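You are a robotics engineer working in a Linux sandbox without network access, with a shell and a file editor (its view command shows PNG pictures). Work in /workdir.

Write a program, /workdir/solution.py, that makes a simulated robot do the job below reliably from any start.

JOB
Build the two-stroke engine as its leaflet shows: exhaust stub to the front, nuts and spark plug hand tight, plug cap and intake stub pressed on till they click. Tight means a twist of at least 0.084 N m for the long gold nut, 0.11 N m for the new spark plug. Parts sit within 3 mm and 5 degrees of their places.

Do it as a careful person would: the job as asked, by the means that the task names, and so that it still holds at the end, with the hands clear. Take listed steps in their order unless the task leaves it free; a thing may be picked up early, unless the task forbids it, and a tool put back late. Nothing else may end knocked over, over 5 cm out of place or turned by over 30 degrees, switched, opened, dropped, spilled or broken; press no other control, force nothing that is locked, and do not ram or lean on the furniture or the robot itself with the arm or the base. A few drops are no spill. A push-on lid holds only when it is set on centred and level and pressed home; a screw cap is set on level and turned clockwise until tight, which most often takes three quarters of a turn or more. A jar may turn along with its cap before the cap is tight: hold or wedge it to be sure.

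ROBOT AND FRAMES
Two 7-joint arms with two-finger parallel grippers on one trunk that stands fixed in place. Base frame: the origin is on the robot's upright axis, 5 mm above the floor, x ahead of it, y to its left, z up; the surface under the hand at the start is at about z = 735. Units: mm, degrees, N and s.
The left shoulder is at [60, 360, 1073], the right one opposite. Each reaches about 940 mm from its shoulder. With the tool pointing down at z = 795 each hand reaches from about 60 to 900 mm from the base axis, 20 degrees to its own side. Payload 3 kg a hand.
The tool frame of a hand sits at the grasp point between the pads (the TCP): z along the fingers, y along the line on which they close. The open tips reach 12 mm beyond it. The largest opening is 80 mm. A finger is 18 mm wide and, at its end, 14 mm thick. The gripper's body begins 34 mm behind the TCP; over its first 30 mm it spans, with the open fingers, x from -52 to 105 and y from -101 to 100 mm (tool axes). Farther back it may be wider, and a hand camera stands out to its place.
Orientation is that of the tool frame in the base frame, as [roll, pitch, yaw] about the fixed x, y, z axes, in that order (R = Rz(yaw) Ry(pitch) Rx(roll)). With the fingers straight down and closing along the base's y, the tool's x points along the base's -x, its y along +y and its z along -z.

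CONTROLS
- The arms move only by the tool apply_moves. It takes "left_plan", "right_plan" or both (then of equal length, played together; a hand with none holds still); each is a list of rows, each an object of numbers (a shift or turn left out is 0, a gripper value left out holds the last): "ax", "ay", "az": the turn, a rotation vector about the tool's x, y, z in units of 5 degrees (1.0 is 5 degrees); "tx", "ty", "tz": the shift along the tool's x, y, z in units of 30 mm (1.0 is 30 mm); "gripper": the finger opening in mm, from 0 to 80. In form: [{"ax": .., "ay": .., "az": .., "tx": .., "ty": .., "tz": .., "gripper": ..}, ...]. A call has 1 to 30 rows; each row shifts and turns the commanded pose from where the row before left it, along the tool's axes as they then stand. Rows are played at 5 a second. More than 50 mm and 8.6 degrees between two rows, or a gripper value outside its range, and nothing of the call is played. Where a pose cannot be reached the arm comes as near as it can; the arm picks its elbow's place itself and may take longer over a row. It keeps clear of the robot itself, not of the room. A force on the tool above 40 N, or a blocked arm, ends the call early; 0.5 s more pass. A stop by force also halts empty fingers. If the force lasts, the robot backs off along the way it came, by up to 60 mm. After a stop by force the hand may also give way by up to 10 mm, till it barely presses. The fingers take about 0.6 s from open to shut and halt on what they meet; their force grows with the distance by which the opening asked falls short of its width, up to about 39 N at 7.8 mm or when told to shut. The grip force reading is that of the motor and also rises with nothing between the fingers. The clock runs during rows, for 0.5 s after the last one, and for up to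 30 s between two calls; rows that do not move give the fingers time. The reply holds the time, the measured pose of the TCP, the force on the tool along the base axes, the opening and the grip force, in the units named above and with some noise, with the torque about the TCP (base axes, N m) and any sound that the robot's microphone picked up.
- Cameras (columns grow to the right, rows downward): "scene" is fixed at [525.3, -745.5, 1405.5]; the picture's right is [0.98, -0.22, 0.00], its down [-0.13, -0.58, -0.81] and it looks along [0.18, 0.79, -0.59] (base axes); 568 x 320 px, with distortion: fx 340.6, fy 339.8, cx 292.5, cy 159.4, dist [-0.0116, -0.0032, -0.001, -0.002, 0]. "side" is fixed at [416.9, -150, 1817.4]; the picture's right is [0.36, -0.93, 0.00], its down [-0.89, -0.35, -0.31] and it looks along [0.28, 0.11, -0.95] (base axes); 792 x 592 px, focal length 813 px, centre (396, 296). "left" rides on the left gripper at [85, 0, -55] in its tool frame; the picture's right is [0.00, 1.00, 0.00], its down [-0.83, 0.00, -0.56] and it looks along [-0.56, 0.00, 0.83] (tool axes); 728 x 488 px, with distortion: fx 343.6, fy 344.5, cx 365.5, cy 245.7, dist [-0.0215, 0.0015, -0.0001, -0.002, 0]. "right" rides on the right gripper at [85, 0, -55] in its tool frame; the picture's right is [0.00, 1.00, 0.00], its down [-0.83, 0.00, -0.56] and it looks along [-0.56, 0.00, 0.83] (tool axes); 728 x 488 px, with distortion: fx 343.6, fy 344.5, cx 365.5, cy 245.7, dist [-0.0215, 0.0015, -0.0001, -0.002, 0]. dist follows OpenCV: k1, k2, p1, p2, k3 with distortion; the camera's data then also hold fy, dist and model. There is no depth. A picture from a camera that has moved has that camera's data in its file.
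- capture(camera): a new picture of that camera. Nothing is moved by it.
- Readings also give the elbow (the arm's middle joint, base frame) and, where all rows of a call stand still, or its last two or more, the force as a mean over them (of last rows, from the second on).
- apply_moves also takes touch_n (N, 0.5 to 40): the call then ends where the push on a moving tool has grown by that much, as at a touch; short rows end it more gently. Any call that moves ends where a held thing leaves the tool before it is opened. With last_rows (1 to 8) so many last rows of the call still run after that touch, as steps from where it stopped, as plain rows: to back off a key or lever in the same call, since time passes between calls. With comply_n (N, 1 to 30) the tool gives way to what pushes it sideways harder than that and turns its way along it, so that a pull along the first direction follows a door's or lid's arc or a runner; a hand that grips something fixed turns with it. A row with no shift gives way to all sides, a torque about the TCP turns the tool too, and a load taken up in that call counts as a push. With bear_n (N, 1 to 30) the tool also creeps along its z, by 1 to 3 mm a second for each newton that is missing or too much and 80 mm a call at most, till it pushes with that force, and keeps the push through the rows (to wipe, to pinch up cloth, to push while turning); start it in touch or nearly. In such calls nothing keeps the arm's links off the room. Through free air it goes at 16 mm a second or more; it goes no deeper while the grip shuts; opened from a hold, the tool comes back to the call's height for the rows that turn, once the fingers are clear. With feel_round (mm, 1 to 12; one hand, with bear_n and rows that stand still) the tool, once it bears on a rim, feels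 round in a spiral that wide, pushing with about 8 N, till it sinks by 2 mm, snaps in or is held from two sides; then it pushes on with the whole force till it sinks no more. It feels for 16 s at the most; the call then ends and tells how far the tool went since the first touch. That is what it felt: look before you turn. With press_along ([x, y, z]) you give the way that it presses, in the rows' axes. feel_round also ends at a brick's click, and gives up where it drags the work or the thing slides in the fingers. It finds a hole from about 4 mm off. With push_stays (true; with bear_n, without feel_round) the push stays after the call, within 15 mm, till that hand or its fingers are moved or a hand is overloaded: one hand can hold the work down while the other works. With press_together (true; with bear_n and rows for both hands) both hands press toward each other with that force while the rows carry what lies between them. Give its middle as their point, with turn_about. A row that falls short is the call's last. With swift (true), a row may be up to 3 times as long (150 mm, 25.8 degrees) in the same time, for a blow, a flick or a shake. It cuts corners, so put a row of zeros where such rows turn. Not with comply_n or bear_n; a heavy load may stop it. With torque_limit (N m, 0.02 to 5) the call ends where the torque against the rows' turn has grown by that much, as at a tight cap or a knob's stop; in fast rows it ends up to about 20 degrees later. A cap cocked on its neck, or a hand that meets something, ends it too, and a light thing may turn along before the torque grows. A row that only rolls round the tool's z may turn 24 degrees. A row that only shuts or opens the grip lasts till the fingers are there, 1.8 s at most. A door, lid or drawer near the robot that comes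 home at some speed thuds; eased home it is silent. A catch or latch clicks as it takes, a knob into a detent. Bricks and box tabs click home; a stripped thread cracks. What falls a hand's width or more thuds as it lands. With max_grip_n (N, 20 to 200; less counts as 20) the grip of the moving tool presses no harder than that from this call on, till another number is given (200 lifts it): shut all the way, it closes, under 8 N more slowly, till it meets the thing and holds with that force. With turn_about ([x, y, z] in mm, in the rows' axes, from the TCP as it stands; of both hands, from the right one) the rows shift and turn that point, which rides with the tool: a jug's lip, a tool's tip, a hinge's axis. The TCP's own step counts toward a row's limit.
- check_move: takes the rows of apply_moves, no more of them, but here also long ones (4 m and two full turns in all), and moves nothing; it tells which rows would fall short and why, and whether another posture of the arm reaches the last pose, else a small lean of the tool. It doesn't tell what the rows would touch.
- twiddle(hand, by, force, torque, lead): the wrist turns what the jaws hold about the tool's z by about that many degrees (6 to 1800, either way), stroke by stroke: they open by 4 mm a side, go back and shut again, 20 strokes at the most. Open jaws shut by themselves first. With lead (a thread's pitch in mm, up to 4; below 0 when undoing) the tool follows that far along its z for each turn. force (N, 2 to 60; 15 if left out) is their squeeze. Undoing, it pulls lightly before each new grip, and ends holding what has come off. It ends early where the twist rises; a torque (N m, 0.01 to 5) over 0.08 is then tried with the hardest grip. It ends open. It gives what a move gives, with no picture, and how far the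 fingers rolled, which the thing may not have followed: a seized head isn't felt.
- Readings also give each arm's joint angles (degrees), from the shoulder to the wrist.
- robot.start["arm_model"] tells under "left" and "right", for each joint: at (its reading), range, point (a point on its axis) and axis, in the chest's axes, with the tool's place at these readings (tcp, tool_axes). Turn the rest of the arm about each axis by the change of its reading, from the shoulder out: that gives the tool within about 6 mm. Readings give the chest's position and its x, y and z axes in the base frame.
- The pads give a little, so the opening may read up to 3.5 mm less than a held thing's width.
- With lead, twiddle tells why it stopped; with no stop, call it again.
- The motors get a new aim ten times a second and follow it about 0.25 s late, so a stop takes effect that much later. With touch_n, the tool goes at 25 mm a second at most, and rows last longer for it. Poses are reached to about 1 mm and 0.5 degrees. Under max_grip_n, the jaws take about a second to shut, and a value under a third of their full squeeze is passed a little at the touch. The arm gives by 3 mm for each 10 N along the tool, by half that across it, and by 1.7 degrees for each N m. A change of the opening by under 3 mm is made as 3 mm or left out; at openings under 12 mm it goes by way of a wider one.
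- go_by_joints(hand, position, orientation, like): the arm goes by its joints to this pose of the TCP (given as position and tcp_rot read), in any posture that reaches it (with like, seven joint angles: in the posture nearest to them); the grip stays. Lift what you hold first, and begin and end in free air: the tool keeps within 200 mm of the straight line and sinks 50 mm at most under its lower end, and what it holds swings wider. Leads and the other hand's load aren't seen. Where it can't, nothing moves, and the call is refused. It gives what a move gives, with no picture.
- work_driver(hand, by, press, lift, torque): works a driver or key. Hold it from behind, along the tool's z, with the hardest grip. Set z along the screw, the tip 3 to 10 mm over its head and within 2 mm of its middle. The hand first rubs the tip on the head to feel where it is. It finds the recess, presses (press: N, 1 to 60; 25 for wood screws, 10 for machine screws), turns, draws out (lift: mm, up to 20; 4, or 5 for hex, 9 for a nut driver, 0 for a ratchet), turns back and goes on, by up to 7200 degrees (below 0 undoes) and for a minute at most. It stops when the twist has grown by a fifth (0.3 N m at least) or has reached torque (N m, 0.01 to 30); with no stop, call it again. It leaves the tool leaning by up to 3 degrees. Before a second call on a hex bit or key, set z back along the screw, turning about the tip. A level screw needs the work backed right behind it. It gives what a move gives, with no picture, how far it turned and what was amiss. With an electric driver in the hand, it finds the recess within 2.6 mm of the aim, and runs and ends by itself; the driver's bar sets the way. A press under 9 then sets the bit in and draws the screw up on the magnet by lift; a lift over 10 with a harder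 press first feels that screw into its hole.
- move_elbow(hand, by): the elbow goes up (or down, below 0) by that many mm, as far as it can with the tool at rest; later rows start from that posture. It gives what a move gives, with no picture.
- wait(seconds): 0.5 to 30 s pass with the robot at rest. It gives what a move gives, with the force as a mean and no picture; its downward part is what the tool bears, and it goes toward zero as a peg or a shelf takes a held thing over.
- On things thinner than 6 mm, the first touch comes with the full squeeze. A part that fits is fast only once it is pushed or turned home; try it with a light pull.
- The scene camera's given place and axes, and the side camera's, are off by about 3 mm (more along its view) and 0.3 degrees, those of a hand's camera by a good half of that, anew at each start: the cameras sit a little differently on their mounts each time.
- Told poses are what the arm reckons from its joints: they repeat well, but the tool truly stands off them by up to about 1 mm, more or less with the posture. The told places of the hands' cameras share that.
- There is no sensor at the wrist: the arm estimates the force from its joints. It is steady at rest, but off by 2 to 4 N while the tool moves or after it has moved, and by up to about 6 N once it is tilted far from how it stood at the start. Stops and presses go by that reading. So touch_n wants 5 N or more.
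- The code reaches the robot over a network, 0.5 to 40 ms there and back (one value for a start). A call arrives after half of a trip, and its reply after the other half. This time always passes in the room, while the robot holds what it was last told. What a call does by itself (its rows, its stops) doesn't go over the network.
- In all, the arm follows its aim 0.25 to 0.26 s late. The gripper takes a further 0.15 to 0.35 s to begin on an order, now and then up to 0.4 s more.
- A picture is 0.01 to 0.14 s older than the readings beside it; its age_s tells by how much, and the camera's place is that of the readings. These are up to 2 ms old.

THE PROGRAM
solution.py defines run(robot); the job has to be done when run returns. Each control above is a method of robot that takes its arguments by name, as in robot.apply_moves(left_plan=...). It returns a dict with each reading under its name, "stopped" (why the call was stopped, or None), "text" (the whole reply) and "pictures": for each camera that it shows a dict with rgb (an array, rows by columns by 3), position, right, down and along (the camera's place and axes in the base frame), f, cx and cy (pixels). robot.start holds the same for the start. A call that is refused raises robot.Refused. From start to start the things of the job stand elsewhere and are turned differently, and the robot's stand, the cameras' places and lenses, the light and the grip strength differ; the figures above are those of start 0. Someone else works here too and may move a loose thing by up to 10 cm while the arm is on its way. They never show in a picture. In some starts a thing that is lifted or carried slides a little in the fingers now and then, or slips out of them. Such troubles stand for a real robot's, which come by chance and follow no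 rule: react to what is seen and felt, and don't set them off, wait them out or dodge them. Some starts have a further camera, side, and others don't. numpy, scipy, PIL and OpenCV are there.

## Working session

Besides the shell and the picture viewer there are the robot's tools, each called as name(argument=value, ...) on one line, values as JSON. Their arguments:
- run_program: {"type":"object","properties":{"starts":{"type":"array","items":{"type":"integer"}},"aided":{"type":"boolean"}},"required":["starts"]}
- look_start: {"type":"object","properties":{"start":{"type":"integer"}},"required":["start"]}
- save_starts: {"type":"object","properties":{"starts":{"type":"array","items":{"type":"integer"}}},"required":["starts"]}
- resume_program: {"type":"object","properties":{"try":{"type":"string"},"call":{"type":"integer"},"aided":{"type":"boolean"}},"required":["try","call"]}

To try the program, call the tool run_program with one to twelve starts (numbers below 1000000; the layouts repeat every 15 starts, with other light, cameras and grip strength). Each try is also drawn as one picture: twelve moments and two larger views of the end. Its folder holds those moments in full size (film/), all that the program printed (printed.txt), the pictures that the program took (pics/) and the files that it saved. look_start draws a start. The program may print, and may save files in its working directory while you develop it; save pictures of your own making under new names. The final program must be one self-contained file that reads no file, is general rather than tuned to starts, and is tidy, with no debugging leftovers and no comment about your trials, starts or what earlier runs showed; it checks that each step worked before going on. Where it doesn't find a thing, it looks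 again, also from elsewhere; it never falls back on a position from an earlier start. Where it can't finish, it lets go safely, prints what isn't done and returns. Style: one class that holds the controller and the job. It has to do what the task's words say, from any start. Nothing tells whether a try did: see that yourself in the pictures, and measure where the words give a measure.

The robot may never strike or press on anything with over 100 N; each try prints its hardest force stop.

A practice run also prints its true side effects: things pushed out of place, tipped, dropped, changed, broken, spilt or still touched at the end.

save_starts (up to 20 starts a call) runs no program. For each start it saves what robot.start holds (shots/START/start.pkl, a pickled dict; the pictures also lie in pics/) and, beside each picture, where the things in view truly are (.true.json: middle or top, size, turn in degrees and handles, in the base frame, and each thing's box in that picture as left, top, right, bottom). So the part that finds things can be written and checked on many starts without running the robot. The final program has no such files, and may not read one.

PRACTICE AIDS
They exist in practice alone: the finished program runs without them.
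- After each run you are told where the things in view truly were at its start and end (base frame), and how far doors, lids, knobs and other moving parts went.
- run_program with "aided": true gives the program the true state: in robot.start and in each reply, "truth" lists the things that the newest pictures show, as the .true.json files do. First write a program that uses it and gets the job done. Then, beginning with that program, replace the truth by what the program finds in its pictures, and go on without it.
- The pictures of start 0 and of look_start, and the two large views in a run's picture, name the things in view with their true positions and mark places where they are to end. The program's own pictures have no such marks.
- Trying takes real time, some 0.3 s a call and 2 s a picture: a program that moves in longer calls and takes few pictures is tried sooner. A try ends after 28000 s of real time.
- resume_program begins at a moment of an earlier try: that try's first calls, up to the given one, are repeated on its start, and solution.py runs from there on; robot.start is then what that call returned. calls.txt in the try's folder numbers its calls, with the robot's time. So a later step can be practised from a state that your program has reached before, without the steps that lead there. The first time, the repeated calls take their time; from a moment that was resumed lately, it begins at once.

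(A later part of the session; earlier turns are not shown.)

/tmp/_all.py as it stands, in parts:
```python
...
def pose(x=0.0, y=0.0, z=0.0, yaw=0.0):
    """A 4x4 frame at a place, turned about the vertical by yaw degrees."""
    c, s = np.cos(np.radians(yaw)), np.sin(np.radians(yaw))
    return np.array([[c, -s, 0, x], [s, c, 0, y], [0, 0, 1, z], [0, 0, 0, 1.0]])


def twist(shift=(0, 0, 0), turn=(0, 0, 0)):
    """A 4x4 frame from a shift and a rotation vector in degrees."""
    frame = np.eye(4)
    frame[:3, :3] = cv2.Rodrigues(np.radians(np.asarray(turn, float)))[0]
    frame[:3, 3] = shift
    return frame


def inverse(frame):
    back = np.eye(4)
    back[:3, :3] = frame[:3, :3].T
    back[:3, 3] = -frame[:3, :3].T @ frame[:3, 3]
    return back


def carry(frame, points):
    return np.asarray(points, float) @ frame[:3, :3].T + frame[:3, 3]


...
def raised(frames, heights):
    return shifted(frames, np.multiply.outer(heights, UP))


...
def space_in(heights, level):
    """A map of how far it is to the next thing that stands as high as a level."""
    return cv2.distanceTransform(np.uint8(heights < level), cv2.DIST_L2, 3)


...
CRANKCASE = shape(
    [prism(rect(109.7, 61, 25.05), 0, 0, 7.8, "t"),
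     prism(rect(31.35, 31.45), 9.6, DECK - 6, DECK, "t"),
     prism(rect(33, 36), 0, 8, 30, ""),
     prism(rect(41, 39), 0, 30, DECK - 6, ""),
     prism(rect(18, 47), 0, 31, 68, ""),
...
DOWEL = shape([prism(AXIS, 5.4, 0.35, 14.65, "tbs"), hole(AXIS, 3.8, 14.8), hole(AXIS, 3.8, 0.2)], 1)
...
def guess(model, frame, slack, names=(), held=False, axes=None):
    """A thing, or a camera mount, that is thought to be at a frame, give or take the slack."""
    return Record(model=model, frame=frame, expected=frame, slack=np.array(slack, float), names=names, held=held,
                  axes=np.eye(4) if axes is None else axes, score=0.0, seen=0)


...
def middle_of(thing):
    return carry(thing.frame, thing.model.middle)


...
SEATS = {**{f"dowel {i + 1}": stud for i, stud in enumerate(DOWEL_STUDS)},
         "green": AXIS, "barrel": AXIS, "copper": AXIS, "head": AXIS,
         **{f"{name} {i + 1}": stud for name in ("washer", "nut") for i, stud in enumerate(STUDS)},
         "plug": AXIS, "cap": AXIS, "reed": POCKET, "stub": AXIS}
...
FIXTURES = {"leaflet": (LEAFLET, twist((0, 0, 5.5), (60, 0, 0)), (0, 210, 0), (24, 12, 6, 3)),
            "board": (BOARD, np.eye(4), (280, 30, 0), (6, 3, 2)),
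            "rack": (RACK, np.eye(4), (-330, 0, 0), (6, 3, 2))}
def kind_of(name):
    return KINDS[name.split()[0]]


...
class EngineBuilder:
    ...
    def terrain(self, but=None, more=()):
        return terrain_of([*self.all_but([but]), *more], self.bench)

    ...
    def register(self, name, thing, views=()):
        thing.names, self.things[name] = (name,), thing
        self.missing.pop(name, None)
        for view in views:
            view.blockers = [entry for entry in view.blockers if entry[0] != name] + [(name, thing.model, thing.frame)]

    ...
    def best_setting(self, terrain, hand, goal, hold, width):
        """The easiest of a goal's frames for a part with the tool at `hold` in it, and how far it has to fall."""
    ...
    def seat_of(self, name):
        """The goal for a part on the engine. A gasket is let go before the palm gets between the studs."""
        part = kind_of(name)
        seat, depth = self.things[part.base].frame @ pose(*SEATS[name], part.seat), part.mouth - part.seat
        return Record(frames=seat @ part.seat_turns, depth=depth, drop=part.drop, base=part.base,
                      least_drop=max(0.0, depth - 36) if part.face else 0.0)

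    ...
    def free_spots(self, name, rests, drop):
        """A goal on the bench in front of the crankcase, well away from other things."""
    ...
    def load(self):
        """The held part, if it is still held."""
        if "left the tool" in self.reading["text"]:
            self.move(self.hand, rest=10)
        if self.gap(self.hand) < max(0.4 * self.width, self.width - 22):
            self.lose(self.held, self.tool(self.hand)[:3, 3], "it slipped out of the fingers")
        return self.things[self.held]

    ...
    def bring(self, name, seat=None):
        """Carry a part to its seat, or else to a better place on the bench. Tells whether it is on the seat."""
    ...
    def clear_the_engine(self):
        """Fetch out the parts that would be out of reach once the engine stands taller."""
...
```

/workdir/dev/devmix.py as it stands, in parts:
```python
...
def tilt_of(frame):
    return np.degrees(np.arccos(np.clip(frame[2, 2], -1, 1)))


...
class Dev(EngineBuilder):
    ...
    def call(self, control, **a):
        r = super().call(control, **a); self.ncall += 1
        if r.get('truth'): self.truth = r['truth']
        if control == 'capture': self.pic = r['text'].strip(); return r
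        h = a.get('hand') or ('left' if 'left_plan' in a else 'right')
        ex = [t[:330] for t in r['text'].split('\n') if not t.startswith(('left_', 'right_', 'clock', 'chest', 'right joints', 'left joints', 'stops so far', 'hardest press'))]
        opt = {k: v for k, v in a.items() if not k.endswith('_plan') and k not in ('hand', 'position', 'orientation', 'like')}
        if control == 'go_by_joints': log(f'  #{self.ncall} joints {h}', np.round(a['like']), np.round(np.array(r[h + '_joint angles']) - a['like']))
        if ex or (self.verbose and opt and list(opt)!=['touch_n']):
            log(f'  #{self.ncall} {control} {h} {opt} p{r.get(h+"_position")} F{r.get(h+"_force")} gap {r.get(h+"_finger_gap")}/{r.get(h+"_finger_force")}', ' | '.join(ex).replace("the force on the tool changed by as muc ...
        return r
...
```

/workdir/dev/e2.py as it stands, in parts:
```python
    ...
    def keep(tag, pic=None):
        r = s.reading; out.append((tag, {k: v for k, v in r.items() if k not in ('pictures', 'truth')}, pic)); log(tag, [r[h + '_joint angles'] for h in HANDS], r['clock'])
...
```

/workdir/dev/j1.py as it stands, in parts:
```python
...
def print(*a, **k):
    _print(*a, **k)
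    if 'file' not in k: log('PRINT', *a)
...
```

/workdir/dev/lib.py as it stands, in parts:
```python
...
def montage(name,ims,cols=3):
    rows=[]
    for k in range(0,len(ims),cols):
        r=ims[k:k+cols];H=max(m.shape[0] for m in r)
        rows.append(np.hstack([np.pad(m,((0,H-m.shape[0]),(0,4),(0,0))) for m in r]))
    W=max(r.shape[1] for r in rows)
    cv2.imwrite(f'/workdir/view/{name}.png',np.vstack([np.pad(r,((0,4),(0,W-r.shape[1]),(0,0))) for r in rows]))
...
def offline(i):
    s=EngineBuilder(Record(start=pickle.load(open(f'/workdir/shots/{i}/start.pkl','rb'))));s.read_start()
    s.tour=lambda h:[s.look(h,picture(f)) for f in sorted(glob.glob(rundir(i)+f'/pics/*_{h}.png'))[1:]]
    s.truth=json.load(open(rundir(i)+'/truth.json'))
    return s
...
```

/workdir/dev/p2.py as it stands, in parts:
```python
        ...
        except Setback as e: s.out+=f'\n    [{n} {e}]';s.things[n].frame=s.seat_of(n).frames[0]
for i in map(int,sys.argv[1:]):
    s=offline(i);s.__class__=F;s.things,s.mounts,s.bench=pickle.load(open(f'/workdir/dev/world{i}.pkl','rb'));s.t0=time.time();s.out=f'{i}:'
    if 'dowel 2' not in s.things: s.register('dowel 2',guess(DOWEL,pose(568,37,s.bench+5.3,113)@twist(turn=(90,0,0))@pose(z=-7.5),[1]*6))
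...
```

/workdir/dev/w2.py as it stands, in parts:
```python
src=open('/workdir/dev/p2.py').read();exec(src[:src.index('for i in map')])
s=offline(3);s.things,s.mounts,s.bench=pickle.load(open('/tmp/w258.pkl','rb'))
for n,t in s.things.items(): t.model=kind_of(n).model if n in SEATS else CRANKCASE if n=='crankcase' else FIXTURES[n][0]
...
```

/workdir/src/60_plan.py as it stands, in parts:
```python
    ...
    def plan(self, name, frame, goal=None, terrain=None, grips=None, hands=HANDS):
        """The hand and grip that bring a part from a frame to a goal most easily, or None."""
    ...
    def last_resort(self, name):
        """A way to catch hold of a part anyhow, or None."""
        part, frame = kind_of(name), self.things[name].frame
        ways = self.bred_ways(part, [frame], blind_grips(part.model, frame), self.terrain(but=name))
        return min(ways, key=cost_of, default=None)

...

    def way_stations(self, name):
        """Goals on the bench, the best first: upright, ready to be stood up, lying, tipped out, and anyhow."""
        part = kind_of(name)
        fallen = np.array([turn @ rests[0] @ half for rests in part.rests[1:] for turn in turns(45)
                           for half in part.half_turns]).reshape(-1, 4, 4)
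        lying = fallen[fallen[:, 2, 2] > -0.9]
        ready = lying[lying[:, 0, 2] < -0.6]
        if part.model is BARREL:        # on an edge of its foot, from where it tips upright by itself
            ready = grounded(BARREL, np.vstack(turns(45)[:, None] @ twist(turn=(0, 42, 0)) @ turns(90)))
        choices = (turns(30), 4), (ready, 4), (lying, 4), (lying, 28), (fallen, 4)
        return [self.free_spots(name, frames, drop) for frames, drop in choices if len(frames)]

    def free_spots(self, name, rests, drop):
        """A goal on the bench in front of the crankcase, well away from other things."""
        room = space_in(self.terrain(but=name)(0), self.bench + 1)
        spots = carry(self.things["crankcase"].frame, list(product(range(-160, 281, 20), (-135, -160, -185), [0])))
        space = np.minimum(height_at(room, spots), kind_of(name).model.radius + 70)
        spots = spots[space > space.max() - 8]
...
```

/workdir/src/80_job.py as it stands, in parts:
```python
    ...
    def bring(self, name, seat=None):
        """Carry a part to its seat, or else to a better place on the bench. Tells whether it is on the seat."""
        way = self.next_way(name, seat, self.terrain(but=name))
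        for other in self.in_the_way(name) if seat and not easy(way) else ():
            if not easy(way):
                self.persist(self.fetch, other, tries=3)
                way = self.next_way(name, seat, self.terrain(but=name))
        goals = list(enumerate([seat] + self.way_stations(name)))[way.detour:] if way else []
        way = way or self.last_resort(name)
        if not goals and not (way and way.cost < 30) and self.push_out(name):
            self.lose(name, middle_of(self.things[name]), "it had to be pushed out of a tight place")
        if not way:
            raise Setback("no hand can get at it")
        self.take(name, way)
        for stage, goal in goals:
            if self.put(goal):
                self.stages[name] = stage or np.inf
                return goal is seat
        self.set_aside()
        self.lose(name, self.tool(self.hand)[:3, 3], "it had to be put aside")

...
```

```bash
cd /workdir; cat src/55_survey.py
```

```text
    def sight(self, hand, point, heading, pitch, distance):
        """The tool pose that has a point in the middle of the hand's picture."""
        camera = self.camera_in_tool[hand]
        return pose(*point, heading) @ DOWN @ twist(turn=(0, pitch, 0)) @ twist(-carry(camera, UP * distance))

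    def look_from(self, hand, frame):
        frame = self.within_reach(hand, frame)
        lift = self.lift_needed(self.terrain(), hand, frame, [80], AMPLE) + 18
        self.make_way_for(hand)
        self.travel(hand, self.within_reach(hand, raised(frame, max(0.0, lift))), gap=80)
        return self.look(hand)

    def look_at(self, point, distance, count, but=None):
        """Pictures of a point from several sides, by the hand that gets them most easily."""
        terrain, choices = self.terrain(but), []
        in_the_open = height_at(terrain(0), point) < point[2] + 40
        for hand in HANDS:
            frames = np.array([self.sight(hand, point, heading, pitch, distance * farther) for farther in (1, 1.5)
                               for heading in range(0, 360, 20) for pitch in (20, 5, -10, -25)])
            frames = frames[frames[:, 2, 3] > self.bench + min(distance - 100, 90)]
            frames = frames[np.isfinite(self.strain(hand, frames))]
            rays = (frames @ self.camera_in_tool[hand])[:, :3, 3] - point
            lines = point + np.linspace(0.12, 1, 60)[:, None, None] * rays
            cost = (self.strain(hand, frames) / 2 + 4 * norm(rays, axis=1) / distance - 4 * unit(rays)[:, 2]
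                    + norm(frames[:, :3, 0] - self.tool(hand)[:3, 0], axis=1) / 2
                    + 6 * in_the_open * (height_at(terrain(NEAR), lines) > lines[..., 2]).any(0)
                    + np.clip(self.lift_needed(terrain, hand, frames, [80], AMPLE) + 18, 0, 60) / 6)
            total, chosen = norm(self.tool(hand)[:3, 3] - point) / 250, []
            for _ in range(count * (len(frames) > 0)):
                best = cost.argmin()
                total += cost[best]
                chosen.append(frames[best])
                cost = cost + 10 * np.maximum(0, 0.6 - norm(unit(rays) - unit(rays[best]), axis=1))
            choices += [(total, hand, chosen)] * bool(chosen)
        _, hand, chosen = min(choices, key=lambda choice: choice[0], default=(0, None, []))
        return [self.look_from(hand, frame) for frame in chosen]

    def tour(self, hand):
        """Pictures of one hand's half of the bench, and of the crankcase from several sides."""
        side, case = SIDE[hand], self.things["crankcase"].frame[:3, 3]
        stops = [((-130, 300 * side - 60, 0), 0, 18, 340), ((-130, 60 * side - 60, 0), 20, 18, 340),
                 ((0, 0, 110), -10, -20, 250), ((0, 0, 110), 85, -15, 250),
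                 ((130, 80 * side - 60, 0), 130, 34, 380), ((130, 330 * side - 60, 0), 140, 34, 340),
                 ((0, 300 * side - 60, 0), 80, 10, 320)]
        return [self.look_from(hand, self.sight(hand, case + offset, -side * heading, pitch, distance))
                for offset, heading, pitch, distance in stops]

    # ---- finding things

    def register(self, name, thing, views=()):
        thing.names, self.things[name] = (name,), thing
        self.missing.pop(name, None)
        for view in views:
            view.blockers = [entry for entry in view.blockers if entry[0] != name] + [(name, thing.model, thing.frame)]

    def find_crankcase(self, views):
        found, frames = [], [pose(0, 0, self.bench, yaw) for yaw in range(-135, -44, 3)]
        for view in views:
            for _, frame in sightings(CRANKCASE, frames, [view], (700, 0), (300, 550), 3.5, 3):
                found.append(guess(CRANKCASE, frame, [10, 10, 10, 0.003, 0.003, 5]))
                fit(found[-1:], [view], (8, 4, 2))
        return max((case for case in found if case.score > 0.68 and case.seen > 200), key=evidence_for, default=None)

    def find_fixture(self, name, views):
        """Find a holder or the leaflet near its usual place. A holder that was pushed has taken its parts along."""
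        (model, lean, place, reaches), case = FIXTURES[name], self.things["crankcase"].frame
        frames = [pose(0, 0, self.bench, yaw_of(case) + yaw) @ lean for yaw in range(-39, 40, 3)]
        for view in views:
            view.blockers = [entry for entry in view.blockers if entry[0] != name]
        found = [resting(model, frame, [20, 20, 1, 0.003, 0.003, 5])
                 for _, frame in sightings(model, frames, views, carry(case, place)[:2], (220, 220), 2.5, 5)]
        for thing in found:
            fit([thing], views, reaches)
        if not (best := max((thing for thing in found if thing.score > 0.5), key=merit_of, default=None)):
            return
        for part, (holder, place) in HOLDERS.items():
            if holder == name and {part, name} <= set(self.things):
                on_holder = inverse(self.things[name].frame) @ self.things[part].frame
                if norm(on_holder[:3, 3] - place) < 5:
                    self.things[part].frame = best.frame @ on_holder
        self.register(name, best, views)

    def match(self, name, frame, views, reaches=(5, 3, 2), sink=0.1, lean=LEVEL):
        """The named part, fitted to the views from a frame on, which may be off by about sink mm and lean degrees."""
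        part = kind_of(name)
        spin = 0.01 if part.period == ROUND and abs(frame[2, 2]) > 0.999 else 4
        thing = resting(part.model, frame, [4, 4, sink, lean, lean, spin], (name,))
        fit([thing], best_views(views, thing, 8 if part.model is BARREL else 4), reaches)
        thing.frame = raised(thing.frame, max(0.0, self.bench - carry(thing.frame, part.model.skin)[:, 2].min()))
        return thing

    def best_twin(self, name, thing, views):
        """Of the turns of a fitted part that look much alike, the one that the views bear out best."""
        return max((self.match(name, thing.frame @ twin, views, (5, 3, 2), *thing.slack[2:4])
                    for twin in kind_of(name).twins), key=evidence_for)

    def ground_for(self, name, ceiling=np.inf):
        """The map of what a part may come to rest on. A heavy one knocks loose parts away."""
        loose = set(SEATS) - set(self.fitted) if name in ("barrel", "head") else {name}
        return terrain_of(self.all_but(loose), self.bench, ceiling)(0)

    def level_fits(self, name, views, centre, half):
        """Fits of the named part where it would rest level on the bench or on a known thing."""
        part, grounds = kind_of(name), (self.ground_for(name), self.ground_for(name, self.bench + 28))
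        tops = self.terrain(but="leaflet")(0)[::5, ::5]
        known_edges = KDTree(np.vstack([carry(thing.frame, thing.model.points) for thing in self.things.values()]))
        cell = float(np.clip(part.model.radius / 18, 1.0, 2.5))

        def plausible(frame):
            nearby = shifted(frame, [(x, y, 0) for x in (-2, 2) for y in (-2, 2)])
            on_known_edges = np.mean(known_edges.query(carry(frame, part.model.points))[0] < 3)
            depths = [depth_in(heights, nearby, part.model.skin) for heights in grounds]
            return np.abs(depths).min() < 1.5 and on_known_edges < 0.6

        for rests, level in product(part.rests[:1 if part.face else None], np.unique(tops)):
            places = 5 * np.argwhere(tops == level) + MAP_CORNER
            places = places[(np.abs(places - centre) <= half).all(1)]
            if len(places) < 30:
                continue
            low, high = places.min(0), places.max(0)
            seen = sightings(part.model, raised(rests, level), views, (low + high) / 2, (high - low) / 2, cell, 40)
            for frame in [frame for score, frame in seen if score > 0.17 and plausible(frame)][:6]:
                thing = self.match(name, frame, views)
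                yield self.best_twin(name, thing, views) if part.period >= 180 and thing.score > PRESENT else thing

    def odd_fits(self, name, views, oddness, centre, half, count):
        """Fits of a part that may lie anyhow, at so many of the places where something unknown shows."""
        part, heights = kind_of(name), self.ground_for(name)
        model, chance = part.model, np.random.default_rng(0)
        points = chance.permutation(model.skin)[:150]
        grid = centre + np.dstack(np.mgrid[-half[0]:half[0]:2, -half[1]:half[1]:2])
        ground = cv2.GaussianBlur(oddness(np.dstack([grid, height_at(heights, grid) + 4])), (0, 0), model.radius / 4)
        ground -= 0.8 * cv2.GaussianBlur(ground, (0, 0), model.radius)
        peaks = (ground == cv2.dilate(ground, np.ones((9, 9)))) & (ground > 0.07)

        def tossed(frames, leans, scatter):
            steps = chance.normal(0, scatter, (len(frames), 6)) * np.r_[[model.radius / 4] * 3, 1, 1, 8]
            steps[:, 3:5] *= 2 * leans[:, None]
            frames = shifted(frames @ twist(model.middle), steps[:, :3])
            frames[:, :3, :3] = Rotation.from_rotvec(steps[:, 3:], degrees=True).as_matrix() @ frames[:, :3, :3]
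            frames = frames @ twist(-model.middle)
            frames = raised(frames, depth_in(heights, frames, points))
            return frames, oddness(placed(frames, points)).mean(1)

        def judged(frame, lean):
            return rescored(self.match(name, frame, views, (8, 4, 2), 0.3 + lean / 3, lean), oddness)

        for place in grid[peaks][np.argsort(-ground[peaks])[:count]]:
            frames = np.vstack([chance.choice(rests, 4800 // len(part.rests)) for rests in part.rests])
            leans = chance.choice([LEVEL, ASLANT], len(frames))
            frames, rates = tossed(shifted(frames, (*place, 0) - placed(frames, [model.middle])[:, 0]), leans, 1)
            best = np.argsort(-rates)[:60]
            frames, rates, leans = frames[best], rates[best], leans[best]
            for scatter in np.geomspace(0.6, 0.15, 60):
                trials, rated = tossed(frames, leans, scatter)
                frames[rated > rates], rates = trials[rated > rates], np.maximum(rated, rates)
            yield rescored(self.best_twin(name, max(map(judged, frames, leans), key=merit_of), views), oddness)

    def fits_round(self, name, thing, views):
        """Fits of a part from many starts round a rough one: lying as that one does, or in any way that it can rest."""
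        part, heights, chance = kind_of(name), self.ground_for(name), np.random.default_rng(0)
        middle, scatter = middle_of(thing), [part.model.radius / 2] * 2 + [0, 25]
        for *shift, yaw in chance.normal(0, np.linspace(0, scatter, 200)):
            start = pose(*middle + shift, yaw) @ shifted(thing.frame, -middle)
            yield self.match(name, start, views, (6, 3, 2), *thing.slack[2:4])
            for rest in map(chance.choice, part.rests):
                start = shifted(rest, middle + shift - carry(rest, part.model.middle))
                yield self.match(name, raised(start, depth_in(heights, start, part.model.skin)), views, (6, 3, 2))

    def unclaimed(self, name, fits):
        """Those fits of a part that lie neither on another loose part nor on what stood there from the first."""
        others = [thing for other, thing in self.things.items() if other in SEATS and other not in [name, *self.fitted]]
        for thing in fits:
            middle, radius = middle_of(thing), thing.model.radius
            if norm(middle - self.first_places.get(name, middle)) > radius:
                if merit_of(self.match(name, thing.frame, self.first_views, (2,))) > max(0.3, thing.score - 0.25):
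                    continue
            if all(norm(middle - middle_of(other)) > min(radius, other.model.radius) / 2 for other in others):
                yield thing

    def likeliest(self, name, fits, views, centre, half, count):
        """The best few of some fits of a part and of those at whatever else stands out round a place."""
        oddness = oddness_in(views, name)
        fits = [rescored(thing, oddness) for thing in fits]
        fits += self.odd_fits(name, views, oddness, centre, half, 2 * count - 1)
        return [thing for thing in best_apart(self.unclaimed(name, fits), count) if thing.score > LIKELY]

    def spot(self, name, views, centre, half):
        """The best fit of a part round a place: a sure one, or else the best that closer looks give."""
        doubtful = []
        for thing in self.unclaimed(name, self.level_fits(name, views, centre, half)):
            if thing.score > SURE and thing.seen > len(thing.model.points) and abs(thing.frame[2, 2]) > 0.9999:
                return thing
            doubtful.append(thing)
        best, seen_in = NOTHING, views
        for thing in self.likeliest(name, doubtful, views, centre, half, 4):
            if best.score > SURE + 0.1:
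                break
            middle, reach = middle_of(thing), thing.model.radius + 15
            if not (closer := self.look_at(middle, min(95 + 2 * reach, 190), 2)):
                continue
            for again in self.likeliest(name, self.fits_round(name, thing, closer), closer, middle[:2], [reach] * 2, 1):
                best, seen_in = (again, closer) if merit_of(again) > merit_of(best) else (best, seen_in)
        return self.best_twin(name, best, seen_in + views) if best.model is BARREL else best

    def on_its_holder(self, name, views):
        """Find a part at the place that the kit has for it. Tells whether it is there."""
        holder, place = HOLDERS.get(name, (None, None))
        if holder in self.things:
            thing = self.match(name, self.things[holder].frame @ pose(*place), views)
            if LIKELY < thing.score <= FOUND:
                thing = self.match(name, thing.expected, self.look_at(middle_of(thing), 190, 2))
            if thing.score > FOUND and thing.seen > len(thing.model.points) / 2:
                self.register(name, thing, views)
        return name in self.things

    def search(self, name):
        """Find a part that is not where it was: round that place first, then on the whole bench."""
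        place, case, best = self.missing[name], self.things["crankcase"].frame[:2, 3], NOTHING
        self.sought = name

        def trust(thing):
            strayed = norm(middle_of(thing) - place) if thing.model and place is not None else 0.0
            return thing.score - np.interp(strayed, (300, 500), (0, 0.25))

        if place is not None:
            best = self.spot(name, self.look_at(np.append(place[:2], self.bench), 330, 3), place[:2], (190, 190))
        if best.score < SURE:
            views = self.tour("left") + self.tour("right")
            if name in HOLDERS:
                self.find_fixture(HOLDERS[name][0], views)
            if self.on_its_holder(name, views):
                return
            best = max(best, self.spot(name, views, case - (50, 50), (400, 600)), key=trust)
        if trust(best) < FOUND - 0.05:
            raise Setback("it could not be found")
        self.register(name, best)

    def survey(self):
        """Find the crankcase, true up the hand cameras on it, and find all the rest round it."""
        views = [self.look(hand, self.robot.start["pictures"][hand]) for hand in HANDS]
        case = self.find_crankcase(views)
        for hand, out in product(HANDS, (150, 400)):
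            high = pose(480, out * SIDE[hand], self.bench + 390) @ DOWN
            case = case or self.find_crankcase([self.look_from(hand, high)])
        if case is None:
            raise Setback("the crankcase could not be found")
        self.register("crankcase", case, views)
        self.bench = case.frame[2, 3]
        self.register("leaflet", guess(BEHIND_CRANKCASE, case.frame, np.ones(6)))
        views += self.tour("left") + self.tour("right")
        mounts = [self.mounts[hand] for hand in HANDS]
        fit([case], views, (12, 7, 4), mounts)
        self.bench = case.frame[2, 3]
        for view in views:
            view.blockers = view.blockers[:1] + [("crankcase", CRANKCASE, case.frame)]
        for name in FIXTURES:
            self.find_fixture(name, views)
        fit([self.things[name] for name in ("crankcase", "board", "rack") if name in self.things],
            views, (3, 2, 2), mounts + [view.sway for view in views])
        self.bench = case.frame[2, 3]
        self.missing = dict.fromkeys(SEATS)
        strays = [name for name in SEATS if not self.on_its_holder(name, views)]
        for name in sorted(strays, key=lambda name: -kind_of(name).model.radius):
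            if (thing := self.spot(name, views, case.frame[:2, 3] - (0, 50), (350, 520))).score > SURE:
                self.register(name, thing, views)
        for name in list(self.missing):
            with suppress(Setback):
                self.search(name)
        self.first_views, self.first_places = views, {name: middle_of(thing) for name, thing in self.things.items()}
```

```bash
cd /workdir; ls runs/052_start258 | head; ls runs/052_start258/film; cp runs/052_start258/*.png view/try.png 2>/dev/null; ls shots | head -30; ls shots/3/pics
```

```text
calls.txt
film
film.png
pics
printed.txt
solution.py
00_0s.png
01_39s.png
02_122s.png
03_175s.png
04_319s.png
05_492s.png
06_899s.png
07_1246s.png
08_1576s.png
09_1891s.png
10_2351s.png
11_2609s.png
0
1
10
1001
1002
1003
11
12
13
14
15
16
17
18
19
2
20
21
22
23
24
25
26
27
28
29
3
30
31
32
000_left.json
000_left.png
000_left.true.json
000_right.json
000_right.png
000_right.true.json
000_scene.json
000_scene.png
000_scene.true.json
000_side.json
000_side.png
000_side.true.json
```

```bash
cd /workdir; export OMP_NUM_THREADS=1; python - <<'E'
import cv2,numpy as np,glob
ims=[]
for i in range(15):
    im=cv2.imread(f'shots/{i}/pics/000_scene.png');im=cv2.resize(im,(426,240));cv2.putText(im,str(i),(5,20),0,.7,(0,255,255),2);ims.append(im)
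cv2.imwrite('view/a.png',np.vstack([np.hstack(ims[k:k+3]) for k in range(0,15,3)]))
E
cmp solution.py old/solution_052.py && echo same
```

```text
same
```

View /workdir/view/a.png

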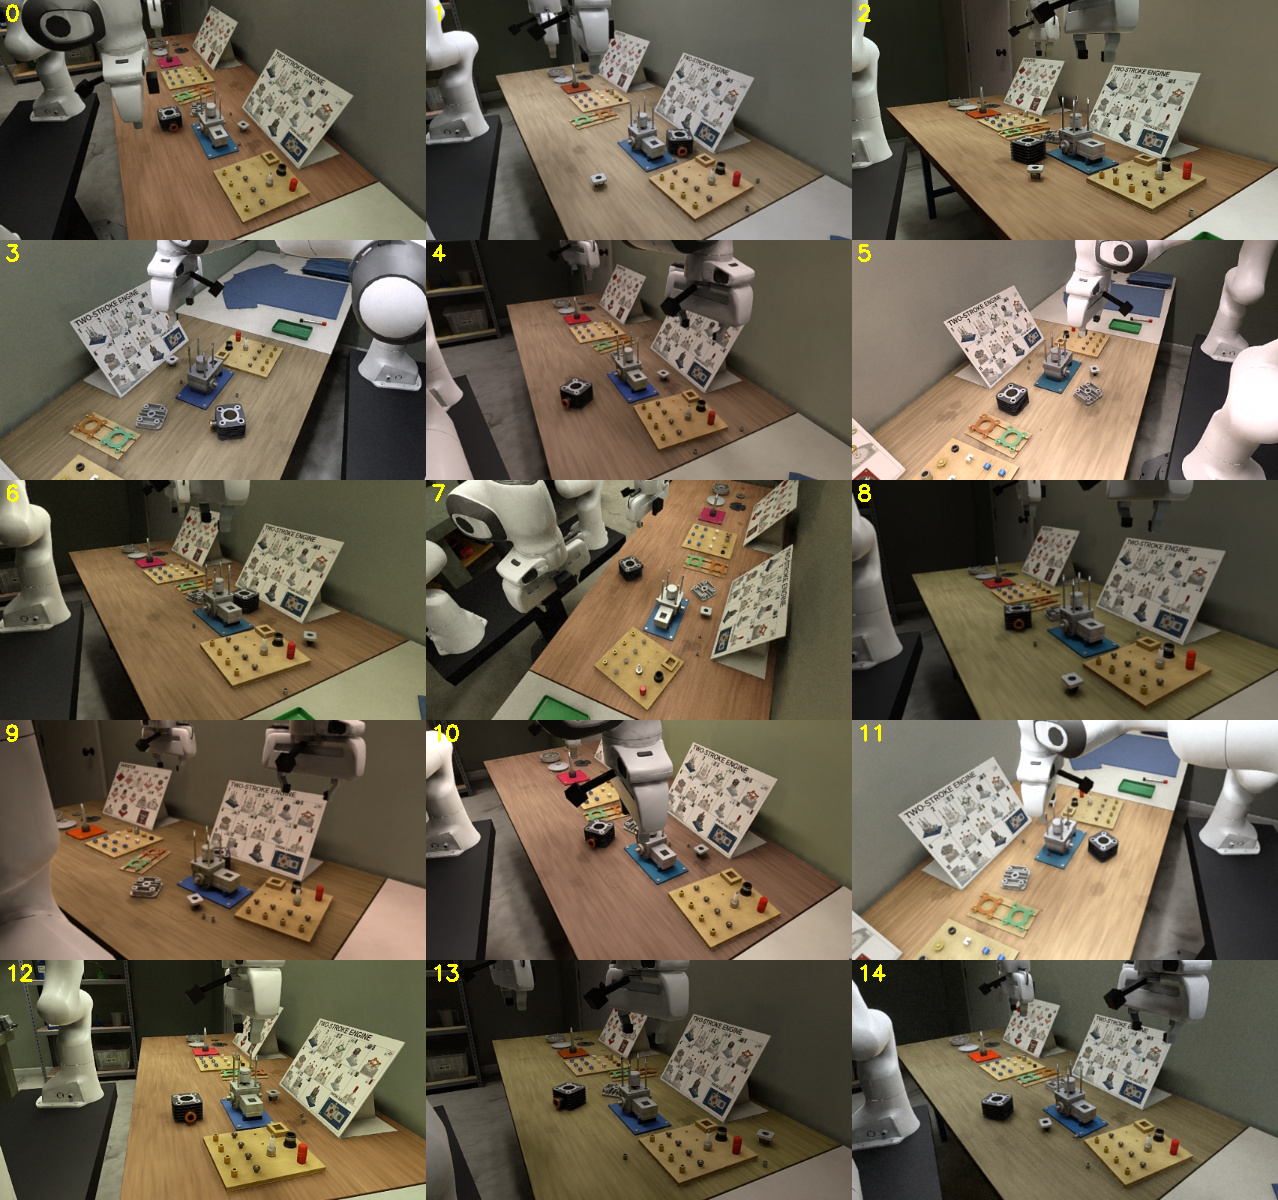

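```bash
cd /workdir; export OMP_NUM_THREADS=1; cat > dev/w3.py <<'E'
# fallen part in the open strip: how many re-lays till it is seated?  args: names(comma) layouts...
src=open('/workdir/dev/p2.py').read();exec(src[:src.index('for i in map')])
class G(F):
    def take(s,n,w): s.cur=n;s.w=w;s.out+=f' {"" if n==s.test else n+":"}{w.hand[0].upper()}{w.cost-w.toll:.0f}'
    def put(s,g):
        b=s.best_setting(s.terrain(s.cur),s.w.hand,g,s.w.grip.frame,s.w.grip.width)
        if not np.isfinite(b.cost): return False
        s.things[s.cur].frame=b.frame;p=carry(inverse(s.things['crankcase'].frame),middle_of(s.things[s.cur]))
        s.out+='>SEAT' if g.base else f'>({p[0]:.0f},{p[1]:.0f})t{tilt_of(b.frame):.0f}'
        return True
    def push_out(s,n): return False
    def set_aside(s): pass
names=sys.argv[1].split(',')
for i in map(int,sys.argv[2:]):
    s=offline(i);s.__class__=G;s.out='';s.test=None;cache=f'/tmp/cleared{i}.pkl';have=os.path.exists(cache)
    s.things,s.mounts,s.bench=pickle.load(open(cache if have else f'/workdir/dev/world{i}.pkl','rb'))
    if 'dowel 2' not in s.things: s.register('dowel 2',guess(DOWEL,pose(568,37,s.bench+5.3,113)@twist(turn=(90,0,0))@pose(z=-7.5),[1]*6))
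    for n,t in s.things.items(): t.model=kind_of(n).model if n in SEATS else CRANKCASE if n=='crankcase' else FIXTURES[n][0]
    if not have: s.clear_the_engine();pickle.dump((s.things,s.mounts,s.bench),open(cache,'wb'))
    for k,n in enumerate(SEATS):
        if n in names:
            rng=np.random.default_rng(100*i+k);part=kind_of(n);t0=time.time();s.out='';s.test=n;keep=s.things[n]
            keep.frame=rng.choice(s.free_spots(n,part.rests[1],0).frames);ok=False
            try: ok=any(s.bring(n,s.seat_of(n)) for _ in range(int(os.environ.get('N',5))))
            except Setback as e: s.out+=f' [{e}]';s.register(n,keep)
            print(i,n,'ok' if ok else 'LOOP',s.out,f'| {time.time()-t0:.0f}s',flush=True)
        s.things[n].frame=raised(s.seat_of(n).frames[0],-kind_of(n).thread);s.fitted.append(n)
E
(timeout 560 python dev/w3.py "dowel 2,nut 2,plug,cap,reed,stub" 3 0 1 2 4 5 6 7 > /tmp/w3a.txt 2>&1 &) ; timeout 560 python dev/w3.py "dowel 2,nut 2,plug,cap,reed,stub" 8 9 10 11 12 13 14 > /tmp/w3b.txt 2>&1; sleep 2; cat /tmp/w3a.txt /tmp/w3b.txt
```

```text
3 dowel 2 ok  L15>SEAT | 1s
3 nut 2 ok  R10>SEAT | 1s
3 plug ok  L8>SEAT | 1s
3 cap ok  R11>SEAT | 1s
3 reed ok  R5>(-80,-185)t0 R2>SEAT | 1s
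3 stub ok  R5>(-151,-200)t97 R7>SEAT | 21s
0 dowel 2 ok  R11>SEAT | 1s
0 nut 2 ok  R10>SEAT | 1s
0 plug ok  R1>(-41,-186)t90 L11>SEAT | 76s
0 cap ok  L10>SEAT | 1s
0 reed ok  L11>(-160,-135)t0 R1>SEAT | 69s
0 stub ok  R6>SEAT | 0s
1 dowel 2 ok  R12>SEAT | 1s
1 nut 2 ok  R10>SEAT | 1s
1 plug ok  R12>SEAT | 1s
1 cap ok  R1>(-59,-198)t90 R8>SEAT | 59s
1 reed ok  L2>(100,-160)t0 R4>SEAT | 1s
1 stub ok  R11>SEAT | 1s
2 dowel 2 ok  L11>SEAT | 1s
2 nut 2 ok  R12>SEAT | 1s
2 plug ok  L11>SEAT | 1s
2 cap ok  R8>SEAT | 1s
2 reed ok  L2>(120,-185)t0 R3>SEAT | 1s
2 stub ok  R6>SEAT | 0s
4 dowel 2 ok  L11>SEAT | 1s
4 nut 2 ok  L10>SEAT | 1s
4 plug ok  R8>SEAT | 1s
4 cap ok  R1>(-13,-179)t90 R8>SEAT | 57s
4 reed ok  L2>(220,-185)t0 R3>SEAT | 1s
4 stub LOOP  L5>(275,-195)t97 R5>(195,-170)t97 R5>(195,-170)t97 R5>(195,-170)t97 R5>(195,-170)t97 | 103s
5 dowel 2 ok  R11>SEAT | 1s
8 dowel 2 ok  R12>SEAT | 1s
8 nut 2 ok  L10>SEAT | 1s
8 plug ok  L2>(-188,-152)t90 L8>SEAT | 78s
8 cap ok  L13>SEAT | 1s
8 reed ok  L5>(220,-185)t0 R2>SEAT | 1s
8 stub ok  R8>SEAT | 0s
9 dowel 2 ok  L10>SEAT | 1s
9 nut 2 ok  R12>SEAT | 1s
9 plug ok  R10>SEAT | 1s
9 cap ok  R8>SEAT | 0s
9 reed ok  L2>(240,-185)t0 R3>SEAT | 1s
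9 stub ok  R8>SEAT | 0s
10 dowel 2 ok  L11>SEAT | 1s
10 nut 2 ok  R11>SEAT | 1s
10 plug ok  L8>SEAT | 1s
10 cap ok  R8>SEAT | 0s
10 reed ok  L2>(140,-160)t0 R3>SEAT | 1s
10 stub ok  R6>SEAT | 0s
11 dowel 2 ok  L10>SEAT | 1s
11 nut 2 ok  L9>SEAT | 1s
11 plug ok  L8>SEAT | 1s
11 cap ok  L9>SEAT | 0s
11 reed ok  L3>(-160,-135)t0 R4>SEAT | 1s
11 stub LOOP  L5>(76,-169)t97 R5>(-144,-144)t97 R5>(-144,-144)t97 R5>(-144,-144)t97 R5>(-144,-144)t97 | 103s
12 dowel 2 ok  L13>SEAT | 1s
12 nut 2 ok  L10>SEAT | 1s
12 plug ok  R1>(43,-208)t90 L8>SEAT | 76s
12 cap ok  R2>(96,-201)t90 L8>SEAT | 59s
12 reed ok  L3>(60,-185)t0 R4>SEAT | 1s
12 stub LOOP  R5>(73,-173)t97 R5>(73,-173)t97 R5>(73,-173)t97 R5>(73,-173)t97 R5>(73,-173)t97 | 100s
```

```bash
cd /workdir; export OMP_NUM_THREADS=1; python - <<'E'
exec(open('dev/ed.py').read())
print(open('dev/ed.py').read())
f='src/60_plan.py'
s=open(f).read()
def rep(a,b):
    global s
    assert s.count(a)==1,a
    s=s.replace(a,b)
rep('''    def way_stations(self, name):''','''    def way_stations(self, name, afield=160):''')
rep('''        return [self.free_spots(name, frames, drop) for frames, drop in choices if len(frames)]

    def free_spots(self, name, rests, drop):
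        """A goal on the bench in front of the crankcase, well away from other things."""
        room = space_in(self.terrain(but=name)(0), self.bench + 1)
        spots = carry(self.things["crankcase"].frame, list(product(range(-160, 281, 20), (-135, -160, -185), [0])))
''','''        return [self.free_spots(name, frames, drop, afield) for frames, drop in choices if len(frames)]

    def stepping_stone(self, name, stage, seat):
        """A way station farther afield, with only those frames from which a fallen part is stood up most easily."""
        goals, terrain = [seat] + self.way_stations(name, 300), self.terrain(but=name)
        frames = goals[stage].frames.reshape(-1, len(kind_of(name).half_turns), 4, 4)
        ways = [self.plan(name, frame, seat, terrain) or self.plan(name, frame, goals[1], terrain)
                for frame in frames[:, 0]]
        costs = np.array([way.cost if way else np.inf for way in ways])
        goals[stage].frames = np.vstack(frames[costs <= costs.min() + 3])
        return goals[stage]

    def free_spots(self, name, rests, drop, afield=160):
        """A goal on the bench in front of the crankcase, up to afield mm to its left, well away from other things."""
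        room = space_in(self.terrain(but=name)(0), self.bench + 1)
        spots = carry(self.things["crankcase"].frame, list(product(range(-afield, 281, 20), (-135, -160, -185), [0])))
''')
open(f,'w').write(s)
f='src/80_job.py'
s=open(f).read()
rep('''        way = way or self.last_resort(name)
''','''        if seat and way and way.detour >= max(2, self.stages.get(name, np.inf)):    # it was laid down thus in vain
            goals.insert(0, (way.detour, self.stepping_stone(name, way.detour, seat)))
            way = self.plan(name, self.things[name].frame, goals[0][1]) or way
        way = way or self.last_resort(name)
''')
open(f,'w').write(s)
E
cat > dev/w4.py <<'E'
src=open('/workdir/dev/w3.py').read();exec(src[:src.index('names=sys.argv')])
ims=[]
for i in range(15):
    things,m,b=pickle.load(open(f'/workdir/dev/world{i}.pkl','rb'))
    p=json.load(open(f'shots/{i}/pics/000_scene.json'));im=cv2.imread(f'shots/{i}/pics/000_scene.png')
    P=carry(things['crankcase'].frame,list(product(range(-300,281,20),(-135,-185),[0])))-p['position']
    c=P@np.array([p['right'],p['down'],p['along']]).T
    for u in c[:,:2]/c[:,2:]*p['f']+[p['cx'],p['cy']]: cv2.circle(im,tuple(int(x) for x in u),2,(255,0,255),-1)
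    ims.append(cv2.resize(im,(426,240)))
montage('a',ims,3)
s=offline(3);s.__class__=G;s.things,s.mounts,s.bench=pickle.load(open('/tmp/w258.pkl','rb'))
for n,t in s.things.items(): t.model=kind_of(n).model if n in SEATS else CRANKCASE if n=='crankcase' else FIXTURES[n][0]
n=s.test='dowel 2';s.fitted=['dowel 1'];s.out='';s.stages[n]=2;t0=time.time()
print(any(s.bring(n,s.seat_of(n)) for _ in range(3)),s.out,time.time()-t0)
E
(N=4 timeout 500 python dev/w3.py "stub" 4 11 12 > /tmp/w3a.txt 2>&1 &) ; timeout 500 python dev/w4.py; sleep 45; cat /tmp/w3a.txt
```

```text
def sub(f,a,b):
    f='/workdir/'+f;s=open(f).read(); assert a in s,(f,a); open(f,'w').write(s.replace(a,b,1))
def cut(f,a,b,new):
    f='/workdir/'+f;s=open(f).read(); i=s.index(a); j=s.index(b,i) if b else len(s); open(f,'w').write(s[:i]+new+s[j:])

True  L2>(-266,-130)t90 L10>SEAT 119.3385078907013
4 stub ok  L5>(275,-195)t97 L8>(203,-203)t97 R8>SEAT | 44s
11 stub ok  L5>(76,-169)t97 R9>(-36,-203)t97 R8>SEAT | 49s
12 stub ok  R5>(-147,-148)t97 R11>SEAT | 21s
```

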